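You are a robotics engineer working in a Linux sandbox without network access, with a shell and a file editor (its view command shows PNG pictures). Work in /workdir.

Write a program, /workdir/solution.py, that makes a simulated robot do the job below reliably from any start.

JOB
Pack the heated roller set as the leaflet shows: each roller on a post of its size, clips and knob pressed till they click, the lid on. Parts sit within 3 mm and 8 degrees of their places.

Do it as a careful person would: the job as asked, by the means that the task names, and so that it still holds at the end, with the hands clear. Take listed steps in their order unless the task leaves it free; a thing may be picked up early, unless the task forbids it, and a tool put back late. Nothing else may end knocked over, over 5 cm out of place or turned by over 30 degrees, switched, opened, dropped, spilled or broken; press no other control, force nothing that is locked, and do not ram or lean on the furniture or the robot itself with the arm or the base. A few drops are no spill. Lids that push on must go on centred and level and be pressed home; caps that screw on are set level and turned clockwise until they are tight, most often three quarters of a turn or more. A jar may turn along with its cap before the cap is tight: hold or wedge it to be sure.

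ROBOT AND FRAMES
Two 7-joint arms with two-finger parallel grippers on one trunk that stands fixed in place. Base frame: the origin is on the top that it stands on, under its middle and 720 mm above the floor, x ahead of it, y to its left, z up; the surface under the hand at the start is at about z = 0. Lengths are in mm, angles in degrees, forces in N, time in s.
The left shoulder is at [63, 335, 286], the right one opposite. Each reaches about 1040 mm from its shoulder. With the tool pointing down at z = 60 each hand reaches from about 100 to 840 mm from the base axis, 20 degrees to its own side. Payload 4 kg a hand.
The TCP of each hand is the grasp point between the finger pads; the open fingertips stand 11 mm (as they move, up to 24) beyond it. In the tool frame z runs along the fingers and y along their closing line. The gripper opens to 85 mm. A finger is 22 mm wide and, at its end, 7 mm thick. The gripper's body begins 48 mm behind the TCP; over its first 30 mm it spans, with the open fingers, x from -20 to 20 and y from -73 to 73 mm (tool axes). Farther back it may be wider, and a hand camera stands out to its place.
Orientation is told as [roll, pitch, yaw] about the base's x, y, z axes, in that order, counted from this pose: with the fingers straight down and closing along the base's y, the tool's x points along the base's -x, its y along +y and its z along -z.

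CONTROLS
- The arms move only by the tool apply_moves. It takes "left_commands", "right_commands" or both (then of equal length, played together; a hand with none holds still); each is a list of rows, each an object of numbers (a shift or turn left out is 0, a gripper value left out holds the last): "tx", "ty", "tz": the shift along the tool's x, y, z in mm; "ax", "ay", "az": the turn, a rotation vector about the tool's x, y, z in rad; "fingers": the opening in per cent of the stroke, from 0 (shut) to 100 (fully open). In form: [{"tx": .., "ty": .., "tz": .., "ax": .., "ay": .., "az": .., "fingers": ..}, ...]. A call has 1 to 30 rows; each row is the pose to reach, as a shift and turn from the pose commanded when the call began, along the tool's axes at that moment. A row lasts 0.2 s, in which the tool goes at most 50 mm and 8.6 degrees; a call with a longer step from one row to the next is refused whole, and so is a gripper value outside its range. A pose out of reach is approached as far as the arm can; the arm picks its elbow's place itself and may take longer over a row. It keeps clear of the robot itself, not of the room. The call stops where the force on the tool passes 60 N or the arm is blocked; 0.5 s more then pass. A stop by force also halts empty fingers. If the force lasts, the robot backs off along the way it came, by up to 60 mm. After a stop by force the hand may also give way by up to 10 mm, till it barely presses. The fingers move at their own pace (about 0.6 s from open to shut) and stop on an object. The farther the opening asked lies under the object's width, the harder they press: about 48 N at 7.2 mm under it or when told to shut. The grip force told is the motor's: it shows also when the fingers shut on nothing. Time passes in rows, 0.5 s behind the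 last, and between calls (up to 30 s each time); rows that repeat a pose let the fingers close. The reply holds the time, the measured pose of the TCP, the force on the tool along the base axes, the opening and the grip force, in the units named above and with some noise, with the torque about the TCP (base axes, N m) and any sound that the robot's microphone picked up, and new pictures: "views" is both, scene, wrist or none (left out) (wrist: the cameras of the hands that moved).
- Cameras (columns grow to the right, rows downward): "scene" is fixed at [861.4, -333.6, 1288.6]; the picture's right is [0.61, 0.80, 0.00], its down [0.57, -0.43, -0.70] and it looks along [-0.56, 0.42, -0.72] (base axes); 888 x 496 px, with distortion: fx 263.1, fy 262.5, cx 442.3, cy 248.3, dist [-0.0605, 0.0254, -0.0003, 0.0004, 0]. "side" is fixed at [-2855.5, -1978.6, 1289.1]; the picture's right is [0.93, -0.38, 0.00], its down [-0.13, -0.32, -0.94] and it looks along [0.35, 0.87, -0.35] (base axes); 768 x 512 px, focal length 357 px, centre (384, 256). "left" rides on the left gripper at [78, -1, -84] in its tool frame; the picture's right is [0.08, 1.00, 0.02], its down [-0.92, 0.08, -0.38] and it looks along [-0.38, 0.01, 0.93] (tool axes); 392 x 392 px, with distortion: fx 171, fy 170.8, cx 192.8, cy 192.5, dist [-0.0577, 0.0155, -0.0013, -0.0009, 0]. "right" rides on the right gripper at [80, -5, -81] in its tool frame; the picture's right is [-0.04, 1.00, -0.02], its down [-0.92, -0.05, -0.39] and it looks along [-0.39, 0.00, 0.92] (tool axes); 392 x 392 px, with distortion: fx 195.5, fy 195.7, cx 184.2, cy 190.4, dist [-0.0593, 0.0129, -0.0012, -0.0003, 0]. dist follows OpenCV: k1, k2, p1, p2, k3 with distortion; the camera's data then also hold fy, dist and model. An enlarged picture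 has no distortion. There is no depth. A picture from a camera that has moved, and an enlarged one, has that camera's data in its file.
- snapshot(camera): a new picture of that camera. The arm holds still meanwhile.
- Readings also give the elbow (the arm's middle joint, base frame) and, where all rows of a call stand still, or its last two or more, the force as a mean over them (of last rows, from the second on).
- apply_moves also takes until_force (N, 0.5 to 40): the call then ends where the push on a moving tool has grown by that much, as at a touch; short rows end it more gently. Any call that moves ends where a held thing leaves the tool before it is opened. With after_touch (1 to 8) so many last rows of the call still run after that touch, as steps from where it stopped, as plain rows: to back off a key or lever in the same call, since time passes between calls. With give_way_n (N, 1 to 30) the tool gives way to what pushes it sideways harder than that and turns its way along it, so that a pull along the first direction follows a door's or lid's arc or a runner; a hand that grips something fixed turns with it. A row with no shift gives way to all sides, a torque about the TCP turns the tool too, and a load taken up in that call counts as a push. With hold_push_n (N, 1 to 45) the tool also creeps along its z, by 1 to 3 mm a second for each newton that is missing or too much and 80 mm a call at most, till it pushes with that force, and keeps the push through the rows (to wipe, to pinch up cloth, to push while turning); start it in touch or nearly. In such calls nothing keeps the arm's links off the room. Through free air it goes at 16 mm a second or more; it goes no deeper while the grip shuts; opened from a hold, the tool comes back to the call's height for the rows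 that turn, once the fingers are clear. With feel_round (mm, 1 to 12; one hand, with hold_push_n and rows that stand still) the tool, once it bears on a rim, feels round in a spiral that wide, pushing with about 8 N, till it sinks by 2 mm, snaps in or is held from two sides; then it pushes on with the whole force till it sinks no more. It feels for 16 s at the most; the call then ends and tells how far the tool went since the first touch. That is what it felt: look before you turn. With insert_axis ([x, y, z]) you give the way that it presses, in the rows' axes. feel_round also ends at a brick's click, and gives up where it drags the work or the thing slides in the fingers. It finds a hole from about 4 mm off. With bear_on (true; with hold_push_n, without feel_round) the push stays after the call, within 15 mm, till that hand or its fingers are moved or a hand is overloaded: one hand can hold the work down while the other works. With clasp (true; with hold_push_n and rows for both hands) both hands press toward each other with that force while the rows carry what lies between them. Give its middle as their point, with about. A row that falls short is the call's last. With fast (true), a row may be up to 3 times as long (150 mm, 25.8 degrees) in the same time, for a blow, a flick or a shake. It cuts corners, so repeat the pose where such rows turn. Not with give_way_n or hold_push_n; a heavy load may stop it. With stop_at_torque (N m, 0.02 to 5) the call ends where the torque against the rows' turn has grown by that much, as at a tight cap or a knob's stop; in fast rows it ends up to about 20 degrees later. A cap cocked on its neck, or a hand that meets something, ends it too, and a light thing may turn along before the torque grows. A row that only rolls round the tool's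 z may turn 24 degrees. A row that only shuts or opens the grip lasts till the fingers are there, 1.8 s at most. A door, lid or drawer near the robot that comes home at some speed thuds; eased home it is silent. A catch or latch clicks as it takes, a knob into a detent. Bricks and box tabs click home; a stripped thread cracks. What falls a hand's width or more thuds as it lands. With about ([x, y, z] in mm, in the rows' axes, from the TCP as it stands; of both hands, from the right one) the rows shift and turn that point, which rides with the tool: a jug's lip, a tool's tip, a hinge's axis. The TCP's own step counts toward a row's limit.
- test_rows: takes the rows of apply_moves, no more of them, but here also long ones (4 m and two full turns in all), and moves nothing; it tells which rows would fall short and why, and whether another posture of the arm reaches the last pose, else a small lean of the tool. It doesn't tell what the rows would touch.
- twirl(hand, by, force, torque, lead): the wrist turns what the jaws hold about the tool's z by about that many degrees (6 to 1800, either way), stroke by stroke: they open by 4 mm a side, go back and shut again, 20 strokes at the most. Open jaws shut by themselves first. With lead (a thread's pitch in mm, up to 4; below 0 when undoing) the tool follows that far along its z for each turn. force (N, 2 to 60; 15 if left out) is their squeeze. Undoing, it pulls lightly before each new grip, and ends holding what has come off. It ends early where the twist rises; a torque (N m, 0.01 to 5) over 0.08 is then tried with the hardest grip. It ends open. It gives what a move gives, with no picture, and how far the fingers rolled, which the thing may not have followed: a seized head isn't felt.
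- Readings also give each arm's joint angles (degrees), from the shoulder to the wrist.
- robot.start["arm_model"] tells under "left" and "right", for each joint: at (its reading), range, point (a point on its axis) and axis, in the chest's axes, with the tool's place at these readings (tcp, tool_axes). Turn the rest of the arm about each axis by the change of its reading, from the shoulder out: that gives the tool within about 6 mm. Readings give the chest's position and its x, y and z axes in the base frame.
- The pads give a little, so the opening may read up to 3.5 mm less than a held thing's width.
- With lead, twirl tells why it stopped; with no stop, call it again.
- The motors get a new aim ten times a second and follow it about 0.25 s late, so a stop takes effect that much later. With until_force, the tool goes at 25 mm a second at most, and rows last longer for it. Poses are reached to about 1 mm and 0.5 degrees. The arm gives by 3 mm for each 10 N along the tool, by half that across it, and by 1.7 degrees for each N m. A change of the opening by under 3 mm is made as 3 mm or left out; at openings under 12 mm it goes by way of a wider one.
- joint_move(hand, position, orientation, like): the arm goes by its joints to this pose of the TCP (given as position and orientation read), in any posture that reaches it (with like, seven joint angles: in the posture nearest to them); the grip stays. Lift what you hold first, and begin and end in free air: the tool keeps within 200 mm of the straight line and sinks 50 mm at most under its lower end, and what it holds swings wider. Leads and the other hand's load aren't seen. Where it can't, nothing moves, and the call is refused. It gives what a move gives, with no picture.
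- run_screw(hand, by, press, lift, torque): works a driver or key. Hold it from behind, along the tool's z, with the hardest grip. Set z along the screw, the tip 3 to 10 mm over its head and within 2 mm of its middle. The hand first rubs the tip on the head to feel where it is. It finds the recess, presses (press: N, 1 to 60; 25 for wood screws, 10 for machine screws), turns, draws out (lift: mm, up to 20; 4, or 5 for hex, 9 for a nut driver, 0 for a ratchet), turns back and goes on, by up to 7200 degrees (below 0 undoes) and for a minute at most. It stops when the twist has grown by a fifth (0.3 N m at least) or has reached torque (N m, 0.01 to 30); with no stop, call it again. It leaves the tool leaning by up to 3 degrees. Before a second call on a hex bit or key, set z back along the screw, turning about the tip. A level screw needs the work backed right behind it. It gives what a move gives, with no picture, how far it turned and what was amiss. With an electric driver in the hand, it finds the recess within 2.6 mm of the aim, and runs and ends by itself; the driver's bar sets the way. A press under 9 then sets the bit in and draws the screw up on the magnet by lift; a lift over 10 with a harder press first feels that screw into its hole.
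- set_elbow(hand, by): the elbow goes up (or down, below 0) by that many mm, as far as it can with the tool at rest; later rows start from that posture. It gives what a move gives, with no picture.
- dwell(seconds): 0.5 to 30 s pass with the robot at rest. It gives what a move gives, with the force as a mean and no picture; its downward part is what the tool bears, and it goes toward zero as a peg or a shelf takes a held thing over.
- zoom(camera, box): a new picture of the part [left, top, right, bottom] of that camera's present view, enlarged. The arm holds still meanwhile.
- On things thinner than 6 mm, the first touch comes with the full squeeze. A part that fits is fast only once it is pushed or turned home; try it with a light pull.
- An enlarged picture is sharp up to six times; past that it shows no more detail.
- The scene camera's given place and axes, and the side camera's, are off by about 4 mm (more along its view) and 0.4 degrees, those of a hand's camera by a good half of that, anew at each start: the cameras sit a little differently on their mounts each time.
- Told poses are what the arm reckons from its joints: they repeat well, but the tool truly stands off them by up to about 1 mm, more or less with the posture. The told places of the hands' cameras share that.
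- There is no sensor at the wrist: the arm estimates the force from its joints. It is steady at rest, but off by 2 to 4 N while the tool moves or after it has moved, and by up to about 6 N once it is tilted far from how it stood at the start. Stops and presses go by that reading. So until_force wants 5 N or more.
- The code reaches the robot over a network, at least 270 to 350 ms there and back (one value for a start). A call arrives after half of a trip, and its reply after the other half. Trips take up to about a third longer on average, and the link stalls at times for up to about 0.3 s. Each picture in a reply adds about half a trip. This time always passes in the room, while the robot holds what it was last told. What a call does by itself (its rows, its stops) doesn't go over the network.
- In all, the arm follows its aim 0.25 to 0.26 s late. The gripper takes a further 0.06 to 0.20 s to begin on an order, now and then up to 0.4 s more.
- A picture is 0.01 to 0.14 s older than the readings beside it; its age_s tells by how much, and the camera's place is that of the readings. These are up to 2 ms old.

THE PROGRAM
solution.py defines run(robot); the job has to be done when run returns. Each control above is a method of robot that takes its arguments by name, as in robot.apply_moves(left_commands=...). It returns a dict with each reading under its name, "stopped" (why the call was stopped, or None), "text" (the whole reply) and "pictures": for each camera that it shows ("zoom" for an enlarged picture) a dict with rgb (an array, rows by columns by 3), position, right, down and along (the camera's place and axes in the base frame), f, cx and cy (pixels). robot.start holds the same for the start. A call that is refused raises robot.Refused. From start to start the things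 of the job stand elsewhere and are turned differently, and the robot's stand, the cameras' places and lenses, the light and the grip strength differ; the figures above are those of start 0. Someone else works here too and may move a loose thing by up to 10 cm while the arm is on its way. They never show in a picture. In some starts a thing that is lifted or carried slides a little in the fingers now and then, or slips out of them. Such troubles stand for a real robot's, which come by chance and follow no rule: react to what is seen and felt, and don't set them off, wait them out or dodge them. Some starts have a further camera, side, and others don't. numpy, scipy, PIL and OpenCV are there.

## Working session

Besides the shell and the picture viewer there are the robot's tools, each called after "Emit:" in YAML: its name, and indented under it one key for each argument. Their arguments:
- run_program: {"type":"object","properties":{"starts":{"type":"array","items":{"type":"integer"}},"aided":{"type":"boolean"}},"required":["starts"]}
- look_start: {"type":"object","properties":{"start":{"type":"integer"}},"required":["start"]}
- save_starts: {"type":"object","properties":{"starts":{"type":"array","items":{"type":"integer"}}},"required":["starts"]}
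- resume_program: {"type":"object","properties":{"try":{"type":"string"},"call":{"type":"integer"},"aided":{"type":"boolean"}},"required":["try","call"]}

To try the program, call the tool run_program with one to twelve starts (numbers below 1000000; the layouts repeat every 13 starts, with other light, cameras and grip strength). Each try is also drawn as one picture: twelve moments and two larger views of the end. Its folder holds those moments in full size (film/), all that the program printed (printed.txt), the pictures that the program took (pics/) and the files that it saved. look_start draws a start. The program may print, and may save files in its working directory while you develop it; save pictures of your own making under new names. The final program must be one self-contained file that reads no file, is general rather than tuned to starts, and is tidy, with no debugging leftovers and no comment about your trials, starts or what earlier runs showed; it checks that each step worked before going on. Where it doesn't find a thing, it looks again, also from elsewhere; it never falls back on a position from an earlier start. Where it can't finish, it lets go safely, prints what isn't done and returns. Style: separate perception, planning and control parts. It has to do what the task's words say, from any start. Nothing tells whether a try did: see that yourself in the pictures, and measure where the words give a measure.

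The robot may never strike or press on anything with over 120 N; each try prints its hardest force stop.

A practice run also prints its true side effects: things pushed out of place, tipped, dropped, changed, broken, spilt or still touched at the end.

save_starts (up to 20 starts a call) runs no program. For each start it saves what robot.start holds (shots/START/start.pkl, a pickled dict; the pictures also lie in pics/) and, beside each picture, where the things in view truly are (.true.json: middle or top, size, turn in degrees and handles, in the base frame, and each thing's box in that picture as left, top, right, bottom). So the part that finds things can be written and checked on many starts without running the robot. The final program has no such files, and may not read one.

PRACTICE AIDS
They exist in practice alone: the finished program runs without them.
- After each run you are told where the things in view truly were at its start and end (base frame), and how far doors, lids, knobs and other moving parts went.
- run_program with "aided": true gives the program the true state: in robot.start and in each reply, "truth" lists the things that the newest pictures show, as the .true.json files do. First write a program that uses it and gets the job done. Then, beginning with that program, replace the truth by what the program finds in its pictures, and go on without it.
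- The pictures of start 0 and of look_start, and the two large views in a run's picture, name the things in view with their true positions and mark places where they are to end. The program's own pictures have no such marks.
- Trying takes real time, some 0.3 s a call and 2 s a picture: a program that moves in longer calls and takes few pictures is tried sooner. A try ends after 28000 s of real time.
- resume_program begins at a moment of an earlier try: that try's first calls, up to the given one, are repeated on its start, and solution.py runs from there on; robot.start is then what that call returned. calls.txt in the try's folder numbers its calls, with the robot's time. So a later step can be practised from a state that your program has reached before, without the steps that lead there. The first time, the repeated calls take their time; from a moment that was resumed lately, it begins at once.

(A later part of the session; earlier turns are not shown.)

View /tmp/m.png

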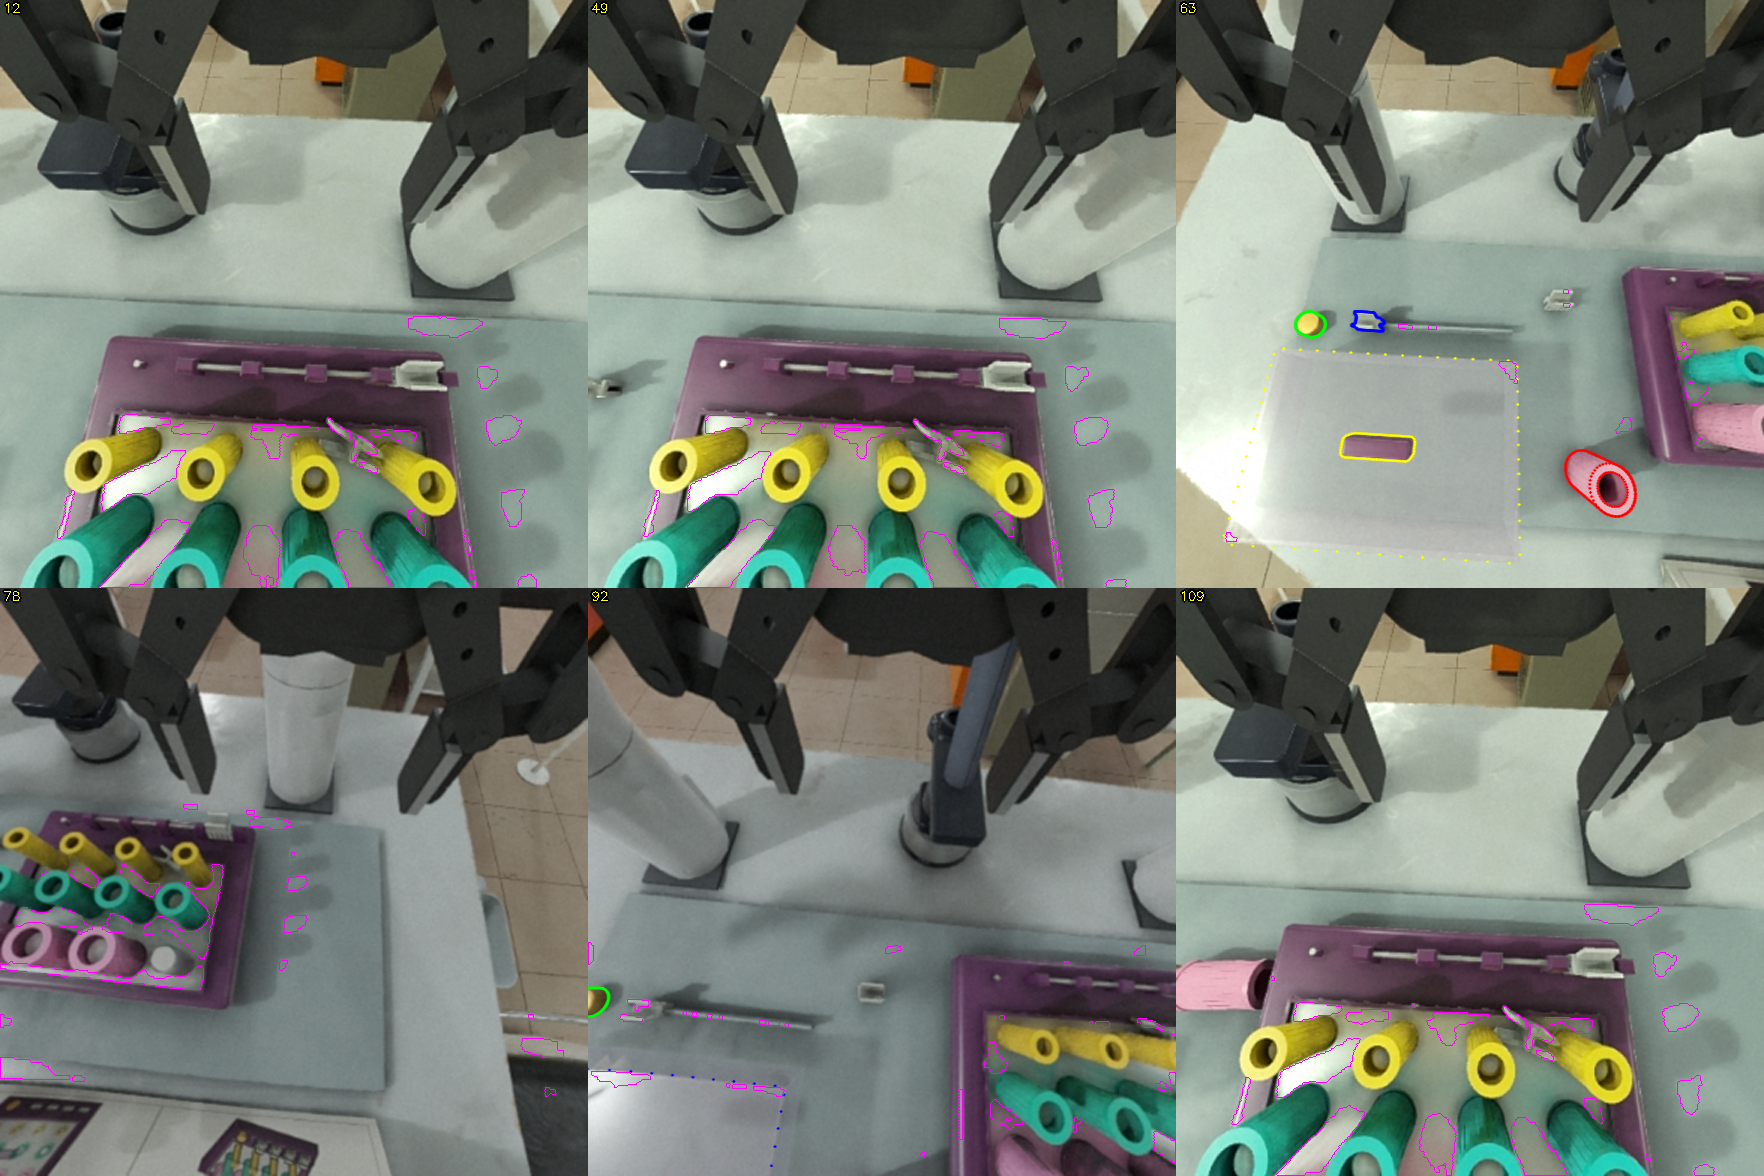

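```bash
cd /workdir/dev; ls; wc -l src/*.py; cat build.sh; cat src/1_models.py src/2_see.py
```

```text
build.sh
calls.py
col.py
col2.py
d.py
ed.py
exp1.py
exp2.py
exp3.py
exp_r.py
fake.py
g.py
held.py
kin.py
lib0.py
margins.py
mkresume.py
mont.py
n.sh
src
src_bak1
src_bak2
src_bak3
strays.py
t1.py
t10.py
t11.py
t12.py
t13.py
t2.py
t3.py
t3m.py
t4.py
t5.py
t6.py
t7.py
t8.py
t9.py
wrap.py
x.pkl
x2.pkl
x3.pkl
  259 src/1_models.py
  369 src/2_see.py
  373 src/3_parts.py
  350 src/4_plan.py
  168 src/5_arm.py
  490 src/6_job.py
 2009 total
#!/bin/bash
cd /workdir
if [ "$1" = final ]; then cat dev/src/*.py | grep -v '^ *note(' > solution.py; else cat dev/src/*.py $1 dev/wrap.py > solution.py; fi
python -m pyflakes solution.py 2>/dev/null; python -c "import solution"; wc -l solution.py
"""Packs the heated roller set: rollers by size, clips, knob, then the lid.

The file has four parts: models (the shapes of the kit and of the hand), perception (pictures to
poses), planning (grasps that are in reach and clear of the rest) and control (the moves, each one
checked). Lengths are in mm, angles in degrees and forces in N.
"""
from contextlib import suppress
from dataclasses import dataclass, field, replace
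from functools import lru_cache
from itertools import islice, product

import cv2
import numpy as np
from scipy.ndimage import gaussian_filter1d, map_coordinates, median_filter
from scipy.optimize import minimize
from scipy.spatial.transform import Rotation

# ======================================================================================
# Models
# ======================================================================================

X, Y, Z = np.eye(3)


def turn(axis, degrees):
    return Rotation.from_rotvec(np.asarray(axis, float) * np.radians(degrees)).as_matrix()


def unit(v):
    return v / np.maximum(np.linalg.norm(v, axis=-1, keepdims=True), 1e-9)


def angle_between(a, b):
    return np.degrees(np.arccos(np.clip(unit(a) @ unit(b), -1, 1)))


def swing(a, b):
    """The shortest turn that takes the direction a to b."""
    return turn(unit(np.cross(a, b) + 1e-6 * np.cross(a, Y)), angle_between(a, b))


def wrap(degrees, period=360):
    return (degrees + period / 2) % period - period / 2


def heading(v):
    return np.degrees(np.arctan2(v[1], v[0]))


def steps(reach, step):
    return np.arange(-int(reach / step), int(reach / step) + 1) * float(step)


def lattice(xs=(0,), ys=(0,), zs=(0,)):
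    return np.stack(np.meshgrid(xs, ys, zs, indexing="ij"), -1).reshape(-1, 3).astype(float)


@dataclass(frozen=True, eq=False)
class Pose:
    """A place t, a rotation R and a scale s."""
    t: np.ndarray = field(default_factory=lambda: np.zeros(3))
    R: np.ndarray = field(default_factory=lambda: np.eye(3))
    s: float = 1.0

    def __call__(self, points):
        return self.s * np.asarray(points, float) @ self.R.T + self.t

    def __matmul__(self, other):
        return Pose(self(other.t), self.R @ other.R, self.s * other.s)

    @property
    def inverse(self):
        return Pose(-self.R.T @ self.t / self.s, self.R.T, 1 / self.s)

    @property
    def yaw(self):
        return heading(self.R[:, 1]) - 90

    @property
    def tilt(self):
        return angle_between(self.R[:, 2], Z)

    @property
    def rotation(self):
        return Rotation.from_matrix(self.R).as_rotvec(degrees=True)

    def shifted(self, by):
        return Pose(self.t + by, self.R, self.s)

    def nudged(self, d, axes):
        """Changed by a shift d[:3] and a turn d[3:6] along the given axes, and by d[6] in scale."""
        return Pose(self.t + axes @ d[:3], turn(axes @ d[3:6], 1) @ self.R, self.s * (1 + sum(d[6:])))


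def apart(a, b):
    """The level distance between two poses."""
    return np.hypot(*(a.t - b.t)[:2])


def lathe(profile, sides=48):
    """The corners of a round body with the given (radius, height) profile."""
    a = np.linspace(0, 2 * np.pi, sides, endpoint=False)
    return np.vstack([np.c_[r * np.cos(a), r * np.sin(a), np.full(sides, z)] for r, z in profile])


def extrusion(profile, half_length):
    """The corners of a prism along y with the given (x, z) profile."""
    return np.array([(x, y, z) for x, z in profile for y in (-half_length, half_length)], float)


def rounded_box(half, radius):
    a = np.radians(np.arange(-90, 91, 22.5))
    ball = lathe(zip(radius * np.cos(a), radius * np.sin(a)), 16)
    return np.vstack([ball[(ball * s >= -1e-9).all(1)] + s * (np.array(half) - radius)
                      for s in lattice((-1, 1), (-1, 1), (-1, 1))])


UPRIGHT, ON_SIDE, ON_END, OVERTURNED = np.eye(3), turn(Y, 90), turn(X, 90), turn(Y, 180)


@dataclass(frozen=True, eq=False)
class Kind:
    """A kind of part. Its frame is at the middle of what is seen of it, z up, y along it."""
    name: str
    colour: str
    pieces: list            # convex bodies that make its outline in a picture
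    half: tuple             # half its footprint as it stands
    foot: float             # heights of its ends
    top: float
    depths: tuple           # how far under its top the fingertips go, the best first
    rests: tuple            # the ways in which it can lie
    jaws: tuple = ()        # the axes along which the fingers may shut on it, the best first; none if round
    bore: float = 0.0
    snaps: bool = False     # has to be pressed till it clicks
    creases: tuple = ()     # further edges: each by its two ends and the side from which it shows

    @property
    def radius(self):
        return np.linalg.norm(np.vstack(self.pieces), axis=1).max()

    def rest_height(self, R):
        return -self.foot if R[2, 2] > 0.9 else -(np.vstack(self.pieces) @ R[2]).min()


def roller(name, colour, radius, bore):
    return Kind(name, colour, [lathe([(radius, -30), (radius, 30)])], (radius, radius), -30, 30,
                (24, 15), (UPRIGHT, ON_SIDE), bore=bore)


def clip_pieces():
    wing = [(3.3, 2.5), (5.8, 2.5), (8.55, 16.4), (6.1, 16.4)]
    teeth = [(2.4, -1.5), (6.4, -1.5), (6.4, -12), (5.2, -16.5), (3.6, -16.5), (2.4, -13)]
    hinge = [(x, z) for x in (-6.2, 6.2) for z in (-1.5, 2.2)]
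    halves = [extrusion(wing, 11), extrusion(teeth, 14)]
    return halves + [p * (-1, 1, 1) for p in halves] + [extrusion(hinge, 13.9)]


def clip_creases():
    tops = [((x, -10, 16.4), (x, 10, 16.4), Z) for x in (-6.1, 6.1)]
    face = [((8.55, -10, 16.4), (8.55, 10, 16.4)), ((6.4, -13, -1.5), (6.4, 13, -1.5))]
    face += [((6, y, 3.5), (8.5, y, 16)) for y in (-11, 11)] + [((6.4, y, -2), (6.4, y, -12)) for y in (-14, 14)]
    return tuple(tops + [(*np.multiply(ends, (side, 1, 1)), side * X + 0.5 * Z) for ends in face for side in (1, -1)])


JUMBO = roller("jumbo roller", "pink", 19, 12.4)
LARGE = roller("large roller", "teal", 15, 9.4)
SMALL = roller("small roller", "yellow", 11.5, 6.6)
CLIP = Kind("clip", "white", clip_pieces(), (8.5, 14), -16.5, 16.5, (11, 8.5),
            (UPRIGHT, turn(Y, 86), ON_END, OVERTURNED), jaws=(Y, X), snaps=True, creases=clip_creases())
KNOB = Kind("knob", "yellow", [lathe([(14, -8.4), (14, 6.6), (13.5, 7.9), (12.2, 8.4)])], (14, 14), -8.4, 8.4,
            (12.5, 10), (UPRIGHT, ON_SIDE), snaps=True)
LID_ROOF = -10.8        # the clear cover's top, from the middle of the handle
ROOF_CORNERS = [(x, y, LID_ROOF) for x, y in ((75, 115), (-75, 115), (-75, -115), (75, -115))]
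LID = Kind("lid", "plum", [rounded_box((7.9, 27.9, 10.8), 4.2)], (75, 115), -80.4, 10.8, (18,), (UPRIGHT,), jaws=(X,),
           creases=tuple((ROOF_CORNERS[i - 1], ROOF_CORNERS[i], Z) for i in range(4)))
LEAFLET_ORDER = (JUMBO, LARGE, SMALL, CLIP, KNOB, LID)

# The base. Its frame is at the middle of the hot plate, x away from the clip rail, z up.
PLATE_HALF = (68.0, 107.8)
RIM_HEIGHT, RIM_WIDTH = 4.6, 3.0
BODY_X, BODY_Y, BODY_HEIGHT = (-124, 84), (-133, 133), 35.6
POST_HEIGHT, POST_TAPER = 49.4, 2.3
RAIL_X, RAIL_Y, RAIL_HEIGHT, BLOCK_HEIGHT = -103.0, (-64, 126), 19.6, 23.6
SLOTS_Y = (97, 53, 9, -35)
PIN, PIN_PROFILE = np.array([-103.0, -98.0, 0.0]), [(3, -0.4), (3, 9.4), (2.35, 10.4)]
POST_ROWS = {JUMBO: 45.0, LARGE: -5.0, SMALL: -49.0}
SEATS = {kind: [Pose(np.array([x, y, -kind.foot])) for y in (-84, -28, 28, 84)]
         for kind, x in POST_ROWS.items()}
SEATS[CLIP] = [Pose(np.array([RAIL_X, y, RAIL_HEIGHT + 3.0])) for y in SLOTS_Y]
SEATS[KNOB] = [Pose(PIN + (1.0 - KNOB.foot) * Z)]
SEATS[LID] = [Pose((-0.4 - LID.foot) * Z)]

# Room to leave: for the leaflet, which leans back behind the base, and for the robot's own stand.
LEAFLET_X, LEAFLET_Y, LEAFLET_HEIGHT, LEAFLET_SLOPE = 165, (-150, 330), 260, 0.5
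STAND_REACH = 130
MAT_X, MAT_Y = (-80, 121), (-440, 281)      # the part of the mat on which things may be set aside
RIDGE_HEIGHT = 20.0


def table_level(base):
    return base.t[2] - base.s * BODY_HEIGHT


@dataclass(frozen=True, eq=False)
class Part:
    kind: Kind
    pose: Pose

    @property
    def pieces(self):
        return [self.pose(piece) for piece in self.kind.pieces]

    @property
    def corners(self):
        return np.vstack(self.pieces)

    @property
    def extent(self):
        """Points that span all that is seen of it."""
        return np.vstack([self.corners] + [self.pose(crease[:2]) for crease in self.kind.creases])

    @property
    def footprint(self):
        (a, b), foot = self.kind.half, self.kind.foot
        return self.pose(lattice((-a, a), (-b, b), (foot,)))

    @property
    def top(self):
        return self.corners[:, 2].max()

    @property
    def upright(self):
        return self.pose.tilt < 20


# The hand, in the tool frame.
STROKE = 85.2
PAD_HALF_WIDTH, PAD_LENGTH = 11.0, 37.5
TOOL_DOWN = np.diag([-1.0, 1.0, -1.0])


def fingertip(gap):
    """How far beyond the TCP the fingertips stand at this opening."""
    return np.sqrt(57.5 ** 2 - (gap / 2 - 5.5) ** 2) - 33.0


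def hand_boxes(gap):
    """The hand as boxes, each given by its x, y and z ranges; the pads come first."""
    y, tip, w = gap / 2, fingertip(gap), PAD_HALF_WIDTH
    finger = [((-w, w), (y, y + 7), (tip - 37, tip)),
              ((-8, 8), (y + 7, y + 13), (tip - 37, tip - 6)),
              ((-18, 18), (y - 1, y + 16), (tip - 60, tip - 37)),
              ((-14, 14), (y + 16, y + 34), (tip - 60, tip - 43)),
              ((-20, 20), (10, 48 + y * 0.6), (-95, tip - 60)),
              ((-20, 20), (40, 63 + y * 0.25), (-95, tip - 75))]
    boxes = [(bx, (side * by[0], side * by[1]), bz) for bx, by, bz in finger for side in (1, -1)]
    return boxes + [((-20, 20), (-42, 42), (-95, -48)),        # palm
                    ((-56, 45), (-45, 45), (-160, -82)),       # body
                    ((62, 100), (-20, 20), (-115, -76))]       # camera


# ======================================================================================
# Perception
# ======================================================================================

def camera_pose(picture):
    u, _, vt = np.linalg.svd(np.c_[picture["right"], picture["down"], picture["along"]])
    return Pose(np.array(picture["position"], float), u @ vt)


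@dataclass
class Mount:
    """A hand camera's place on the tool as told, and the correction that calibration finds."""
    told: Pose
    fix: Pose = field(default_factory=Pose)


def ramp(values, low, high):
    return np.clip((values - low) / (high - low), 0, 1)


def contrast(image, span):
    """By how much each pixel exceeds the median of the square of span pixels round it."""
    coarse = cv2.resize(image, None, fx=13 / span, fy=13 / span, interpolation=cv2.INTER_AREA)
    return image - cv2.resize(median_filter(coarse, 13), image.shape[::-1])


class View:
    """A picture of a hand camera with its geometry."""

    def __init__(self, picture, mount, gap):
        self.rgb = np.asarray(picture["rgb"], np.float32)
        self.size = np.array(self.rgb.shape[1::-1])
        self.focal = np.array([picture["f"], picture.get("fy", picture["f"])], float)
        self.centre = np.array([picture["cx"], picture["cy"]]) - 0.5
        self.dist = np.array(picture.get("dist", np.zeros(5)), float)
        self.told, self.gap = camera_pose(picture), gap
        self.tool = self.told @ mount.told.inverse
        self.camera = self.told @ mount.fix
        self._tints = None

    def project(self, points):
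        camera = self.camera
        q = (np.asarray(points, float) - camera.t) @ camera.R
        depth = np.maximum(q[..., 2], 1.0)
        x, y = q[..., 0] / depth, q[..., 1] / depth
        k1, k2, p1, p2, k3 = self.dist
        r = np.minimum(x * x + y * y, 4.0)
        g = 1 + r * (k1 + r * (k2 + r * k3))
        bent = [x * g + 2 * p1 * x * y + p2 * (r + 2 * x * x), y * g + p1 * (r + 2 * y * y) + 2 * p2 * x * y]
        return np.stack(bent, -1) * self.focal + self.centre

    def on_level(self, pixels, z):
        """Where the rays of these pixels meet the level z."""
        flat = ((np.asarray(pixels, float) - self.centre) / self.focal).reshape(-1, 1, 2)
        flat = cv2.undistortPoints(flat, np.eye(3), self.dist).reshape(-1, 2)
        camera = self.camera
        rays = np.c_[flat, np.ones(len(flat))] @ camera.R.T
        return camera.t + rays * ((z - camera.t[2]) / np.minimum(rays[:, 2:], -0.05))

    def mm_per_pixel(self, point):
        return self.camera.inverse(point)[2] / self.focal[0]

    def shows(self, pixels, margin=0):
        return ((pixels >= margin) & (pixels <= self.size - 1 - margin)).all(-1)

    def lookup(self, image, points, outside=0.0):
        pixels = self.project(points)
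        at = np.clip(np.rint(pixels), 0, self.size - 1).astype(int)
        return np.where(self.shows(pixels), image[at[..., 1], at[..., 0]], outside)

    def cover(self, pieces, grow=0):
        """The mask of the pixels that these convex bodies cover."""
        mask = np.zeros(self.rgb.shape[:2], np.uint8)
        for piece in pieces:
            corners = np.clip(self.project(piece), -4000, 4000)
            cv2.fillConvexPoly(mask, cv2.convexHull(np.rint(corners * 8).astype(np.int32)), 1, shift=3)
        return cv2.dilate(mask, np.ones((2 * grow + 1,) * 2, np.uint8)) > 0

    def hand_cover(self, grow=2):
        return self.cover([self.tool(lattice(*box)) for box in hand_boxes(self.gap)[:-2]], grow)

    def tints(self):
        """Log brightness, magenta against green and red against blue, all relative to the greys."""
        if self._tints is None:
            r, g, b = np.moveaxis(np.log(cv2.GaussianBlur(self.rgb, (0, 0), 0.7) + 12), 2, 0)
            maps = [(r + g + b) / 3, (r + b) / 2 - g, r - b]
            grey = (maps[0] > 4.1) & (maps[0] < 5.5) & (abs(maps[1]) < 0.17) & (abs(maps[2]) < 0.25)
            grey &= ~self.hand_cover()
            if grey.mean() < 0.02:
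                grey[:] = True
            self._tints = [m - np.median(m[grey]) for m in maps]
        return self._tints

    def likeness(self, colour, mm_per_pixel=2.0):
        """How much each pixel looks like that colour, from 0 to 1. Plum and white go by their surroundings."""
        light, magenta, warm = self.tints()
        if colour == "pink":
            return ramp(magenta, 0.06, 0.14) * ramp(light, -0.5, -0.25)
        if colour == "purple":
            return ramp(magenta, 0.08, 0.2) * ramp(light, 0.1, -0.2)
        if colour == "teal":
            return ramp(warm, -0.2, -0.45)
        if colour == "yellow":
            return ramp(warm, 0.15, 0.4) * ramp(magenta, -0.05, -0.14)
        if colour == "plum":
            return ramp(contrast(magenta - 0.3 * light, 170 / mm_per_pixel), 0.05, 0.13) * ramp(magenta, 0.03, 0.09)
        grey = ramp(np.hypot(magenta, warm / 2), 0.22, 0.16)
        return grey if colour == "grey" else grey * ramp(contrast(light + warm / 2, 65 / mm_per_pixel), 0.04, 0.16)


# ---- model edges: each is a pair of arrays, points and the directions of the edge at them ----

def join(edges):
    edges = list(edges)
    return np.vstack([e[0] for e in edges]), np.vstack([e[1] for e in edges])


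def line_edge(a, b, spacing=4.0):
    a, b = np.array(a, float), np.array(b, float)
    n = max(2, int(np.linalg.norm(b - a) / spacing))
    return a + (b - a) * (np.arange(n)[:, None] + 0.5) / n, np.tile(unit(b - a), (n, 1))


def circle_edge(centre, radius, n=32):
    spokes = lathe([(1, 0)], n)
    return np.array(centre) + radius * spokes, np.cross(Z, spokes)


def outline(view, pieces, n=120):
    """The silhouette of a union of convex bodies. It runs clockwise in the picture."""
    hulls = []
    for piece in pieces:
        pixels = view.project(piece).astype(np.float32)
        order = cv2.convexHull(pixels, returnPoints=False).ravel()
        hulls.append((piece[order], pixels[order]))
    spacing = max(cv2.arcLength(cv2.convexHull(np.vstack([h[1] for h in hulls])), True) / n, 1e-3)
    edges = []
    for corners, pixels in hulls:
        run = np.r_[0, np.cumsum(np.linalg.norm(np.roll(pixels, -1, 0) - pixels, axis=1))]
        at = np.arange(spacing / 2, run[-1], spacing)
        i = np.searchsorted(run, at) - 1
        sides = (np.roll(corners, -1, 0) - corners)[i]
        points = corners[i] + sides * ((at - run[i]) / (run[i + 1] - run[i]))[:, None]
        free, seen = np.ones(len(points), bool), view.project(points)
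        for _, other in hulls:
            if other is not pixels:
                along, off = unit(np.roll(other, -1, 0) - other), seen[:, None] - other
                free &= (along[:, 0] * off[..., 1] - along[:, 1] * off[..., 0] < -0.2).any(1)
        edges.append((points[free], unit(sides[free])))
    return join(edges)


def unhidden(view, edges, hidden):
    free = ~view.lookup(hidden, edges[0], True).astype(bool)
    return edges[0][free], edges[1][free]


def part_edges(view, kind, pose):
    """A part's silhouette, its creases and, of a roller, the two circles of the end that faces the camera."""
    edges = [outline(view, [pose(p) for p in kind.pieces])]
    eye, coarseness = pose.inverse(view.camera.t), view.mm_per_pixel(pose.t)
    if kind.bore and abs(eye[2]) > kind.top + 15:
        for radius in (kind.bore, kind.half[0]):
            points, ways = circle_edge(np.sign(eye[2]) * kind.top * Z, radius, 40)
            edges.append((pose(points), ways @ pose.R.T))
    for a, b, side in kind.creases:
        length = np.linalg.norm(np.subtract(b, a))
        if unit(eye - a) @ side > 0.3 and length > 25 * coarseness:
            edges.append(line_edge(pose(a), pose(b), max(length / 15, 1.3)))
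    return join(edges)


def base_edges(view, pose):
    """Where bare metal meets the purple body: round the plate, on the rail and on the pin."""
    eye, (a, b) = pose.inverse(view.camera.t), PLATE_HALF
    edges = []
    for side in (1, -1):
        z = RIM_HEIGHT * (side * eye[0] > a)
        edges.append(line_edge((side * a, 3 - b, z), (side * a, b - 3, z)))
        z = RIM_HEIGHT * (side * eye[1] > b)
        edges.append(line_edge((3 - a, side * b, z), (a - 3, side * b, z)))
    near = np.sign(eye[0] - RAIL_X)
    for y in SLOTS_Y:
        x = RAIL_X - near * 1.6
        edges.append(line_edge((x, y - 10, RAIL_HEIGHT), (x, y + 10, RAIL_HEIGHT), 2))
    points, ways = join(edges)
    return join([(pose(points), ways @ pose.R.T), outline(view, [pose(lathe(PIN_PROFILE, 24) + PIN)], 20)])


def post_pieces(pose):
    return [pose(lathe([(kind.bore, 0), (kind.bore, POST_HEIGHT)], 12) + seat.t * (1, 1, 0))
            for kind in POST_ROWS for seat in SEATS[kind]]


def post_edges(pose):
    """The rims of the posts' tops."""
    return join(circle_edge(pose(seat.t * (1, 1, 0) + POST_HEIGHT * Z), pose.s * (kind.bore - POST_TAPER), 16)
                for kind in POST_ROWS for seat in SEATS[kind])


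def roller_top_edges(pose, packed):
    """The inner and outer rims of the packed rollers, which are given in the base's frame."""
    return [circle_edge((pose @ part.pose)(part.kind.top * Z), pose.s * radius, 16)
            for part in packed if part.kind.bore for radius in (part.kind.bore, part.kind.half[0])]


def finger_edges(view):
    """The edges of the pads that the hand's own camera sees best."""
    y, tip, w = view.gap / 2, fingertip(view.gap), PAD_HALF_WIDTH
    points, ways = join(edge for side in (1, -1) for edge in (
        line_edge((w - 3, side * y, tip), (3 - w, side * y, tip), 1.5),
        line_edge((-w, side * y, tip - 3), (-w, side * y, tip - 24), 1.5),
        line_edge((w, side * (y + 2), tip - PAD_LENGTH), (w, side * (y + 6), tip - PAD_LENGTH), 0.7)))
    return view.tool(points), ways @ view.tool.R.T


# ---- fitting models to pictures ----

def match_edges(view, edges, reach):
    """Looks for the picture's edge within reach (pixels) across each model edge.

    Gives the points that found one, how far off it is (pixels), and the gradient of that
    distance for a shift of the point.
    """
    points, ways = edges
    pixels = view.project(points)
    along = unit(view.project(points + 0.1 * ways) - pixels)
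    across = along[:, ::-1] * (-1, 1)
    offsets = steps(reach + 2, 0.25)
    grid = (pixels[:, None, None] + offsets[:, None, None] * across[:, None, None]
            + np.array([-1.0, 0.0, 1.0])[:, None] * along[:, None, None])
    profile = np.stack([map_coordinates(view.rgb[..., c], [grid[..., 1], grid[..., 0]], order=1,
                                        mode="nearest").mean(2) for c in range(3)], -1)
    slope = 4 * np.linalg.norm(gaussian_filter1d(profile, 2.5, axis=1, order=1), axis=2)
    before, peak, after = slope[:, 7:-9], slope[:, 8:-8], slope[:, 9:-7]
    offsets = offsets[8:-8]
    merit = np.where((peak >= before) & (peak > after), peak, 0) * np.exp(-0.5 * (offsets / reach) ** 2)
    at = np.arange(len(points)), merit.argmax(1)
    miss = offsets[at[1]] + 0.125 * (before[at] - after[at]) / (before[at] - 2 * peak[at] + after[at] - 1e-9)
    found = (merit[at] > 0) & (peak[at] > 4.5) & view.shows(pixels, 3)
    gradient = np.stack([((view.project(points + 0.01 * e) - pixels) * across).sum(1) * 100 for e in (X, Y, Z)], 1)
    return points[found], miss[found], gradient[found]


def motion_terms(points, gradient, origin, axes):
    """How the misses change with a shift along, and a turn about, the axes, and with the scale."""
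    arms = points - origin
    return np.c_[gradient @ axes, np.radians(np.cross(arms, gradient) @ axes), (arms * gradient).sum(1)]


def solve_robustly(terms, miss, leeway, so_far, reach):
    """The step that best explains the misses, heedless of outliers; leeway is each unknown's prior spread."""
    stiffness = (0.6 / np.maximum(leeway, 1e-6)) ** 2
    step = np.zeros(len(stiffness))
    for spread in np.geomspace(reach / 1.5, max(0.45, reach / 6), 10):
        weight = 1 / (1 + ((miss - terms @ step) / spread) ** 2) ** 2
        step = np.linalg.solve(terms.T @ (terms * weight[:, None]) + np.diag(stiffness),
                               terms.T @ (weight * miss) - stiffness * so_far)
    return step


def agreement(view, edges, tolerance=1.0):
    """The share of the model's edges that the picture bears out."""
    if len(edges[0]) < 12:
        return 0.0
    return float((abs(match_edges(view, edges, 1.5 + tolerance)[1]) < tolerance).sum() / len(edges[0]))


def fit_pose(views, edges_of, pose, leeway, reaches, tolerance, axes=np.eye(3)):
    """Draws a pose onto the edges in the views. Gives it with the share of edges that agree within the tolerance."""
    leeway, so_far = np.r_[leeway, 0.0], np.zeros(7)
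    for reach in reaches:
        points, miss, gradient = map(np.concatenate, zip(*(match_edges(v, edges_of(v, pose), reach) for v in views)))
        step = solve_robustly(motion_terms(points, gradient, pose.t, axes), miss, leeway, so_far, reach)
        pose, so_far = pose.nudged(step, axes), so_far + step
    return pose, min(agreement(v, edges_of(v, pose), max(0.8, tolerance / v.mm_per_pixel(pose.t))) for v in views)


def best_match(view, image, probes_of, poses, shifts):
    """Of all these poses under all these shifts, the one whose weighted probes score highest."""
    best = (-np.inf, None)
    for pose in poses:
        points, weights = probes_of(pose)
        scores = view.lookup(image, points + shifts[:, None]) @ weights
        if scores.max() > best[0]:
            best = (scores.max(), pose.shifted(shifts[scores.argmax()]))
    return best[1], best[0]


def blobs(mask, least):
    """The pixels of each patch of the mask with at least so many, the largest first."""
    count, labels, stats, _ = cv2.connectedComponentsWithStats(mask.astype(np.uint8))
    order = sorted(range(1, count), key=lambda i: -stats[i, cv2.CC_STAT_AREA])
    return [np.argwhere(labels == i)[:, ::-1] for i in order if stats[i, cv2.CC_STAT_AREA] >= least]


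# ---- the base and the cameras' calibration ----

def visible_base_edges(pose, packed=(), in_front=()):
    """A function that gives the edges of the base and its packed rollers, less what is hidden."""
    masks = {}

    def edges_of(view, at):
        if view not in masks:
            above = view.cover(in_front, 2) | view.hand_cover()
            parts = above | view.cover([pose(piece) for part in packed for piece in part.pieces], 2)
            masks[view] = above, parts, parts | view.cover(post_pieces(pose), 2)
        above, parts, posts = masks[view]
        return join([unhidden(view, edges, above) for edges in roller_top_edges(at, packed)]
                    + [unhidden(view, post_edges(at), parts), unhidden(view, base_edges(view, at), posts)])
    return edges_of


def fit_base(view, guess, slack, packed=(), in_front=()):
    """The base near where it is thought to be (within slack), and how well it fits."""
    widest = max(2.0, 1.5 * slack / view.mm_per_pixel(guess.t))
    return fit_pose([view], visible_base_edges(guess, packed, in_front), guess,
                    slack * np.array([1, 1, 0.5, 0, 0, 0.2]), np.geomspace(widest, 1.5, 4), 0.7)


def find_base(view, level, scale=1.0, packed=()):
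    """Searches the picture for the base, with its plate at about that level and these parts packed on it."""
    grid = lattice(np.arange(-142, 100, 7), steps(143, 11))
    x, y = grid[:, 0], abs(grid[:, 1])
    frame = (x > BODY_X[0]) & (x < BODY_X[1]) & (y < BODY_Y[1]) & ((abs(x) > PLATE_HALF[0]) | (y > PLATE_HALF[1]))
    weights = np.where(frame, 1 / frame.sum(), -1 / (~frame).sum())
    purple = view.likeness("purple")

    def probes_of(pose):
        return pose(grid), weights

    for pixels in blobs(purple > 0.5, 400)[:2]:
        middle = view.on_level(pixels, level).mean(0)
        poses = [Pose(middle, turn(Z, a), scale) for a in range(0, 360, 8)]
        pose, _ = best_match(view, purple, probes_of, poses, lattice(steps(96, 8), steps(64, 8)))
        for reach in (8, 2):
            poses = [Pose(view.on_level(view.project(pose.t), pose.t[2] + dz)[0], turn(Z, a) @ pose.R, scale)
                     for a in steps(0.75 * reach, reach / 4) for dz in steps(3 * reach, reach)]
            pose, score = best_match(view, purple, probes_of, poses, lattice(*[steps(reach, reach / 4)] * 2))
        for slack in (5.0, 3.0):
            pose, quality = fit_base(view, pose, slack, packed)
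        if score > 0.4 and quality > 0.5:
            return pose
    return None


def calibrate(views, base, scale_leeway):
    """Finds how a camera sits on its mount, from views of its own fingers and of the base from several sides.

    Gives the camera's correction, the base's pose and scale, and the share of edges that agree.
    """
    fix = Pose()
    leeway = np.array([10, 10, 10, 0, 0, 3, scale_leeway, 3, 3, 5, 0.4, 0.4, 0.4])
    so_far = np.zeros(len(leeway))
    for reach in (12, 9, 6, 4, 3, 2, 1.5):
        edges_of, terms, misses = visible_base_edges(base), [], []
        for view in views:
            view.camera = view.told @ fix
            for edges, on_base in ((edges_of(view, base), 1), (finger_edges(view), 0)):
                points, miss, gradient = match_edges(view, edges, reach)
                terms.append(np.c_[on_base * motion_terms(points, gradient, base.t, np.eye(3)),
                                   -motion_terms(points, gradient, view.camera.t, view.camera.R)[:, :6]])
                misses.append(miss)
        step = solve_robustly(np.vstack(terms), np.concatenate(misses), leeway, so_far, reach)
        base, so_far = base.nudged(step[:7], np.eye(3)), so_far + step
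        fix = fix.nudged(step[7:], fix.R)
    return fix, base, min(agreement(view, edges_of(view, base)) for view in views)
```

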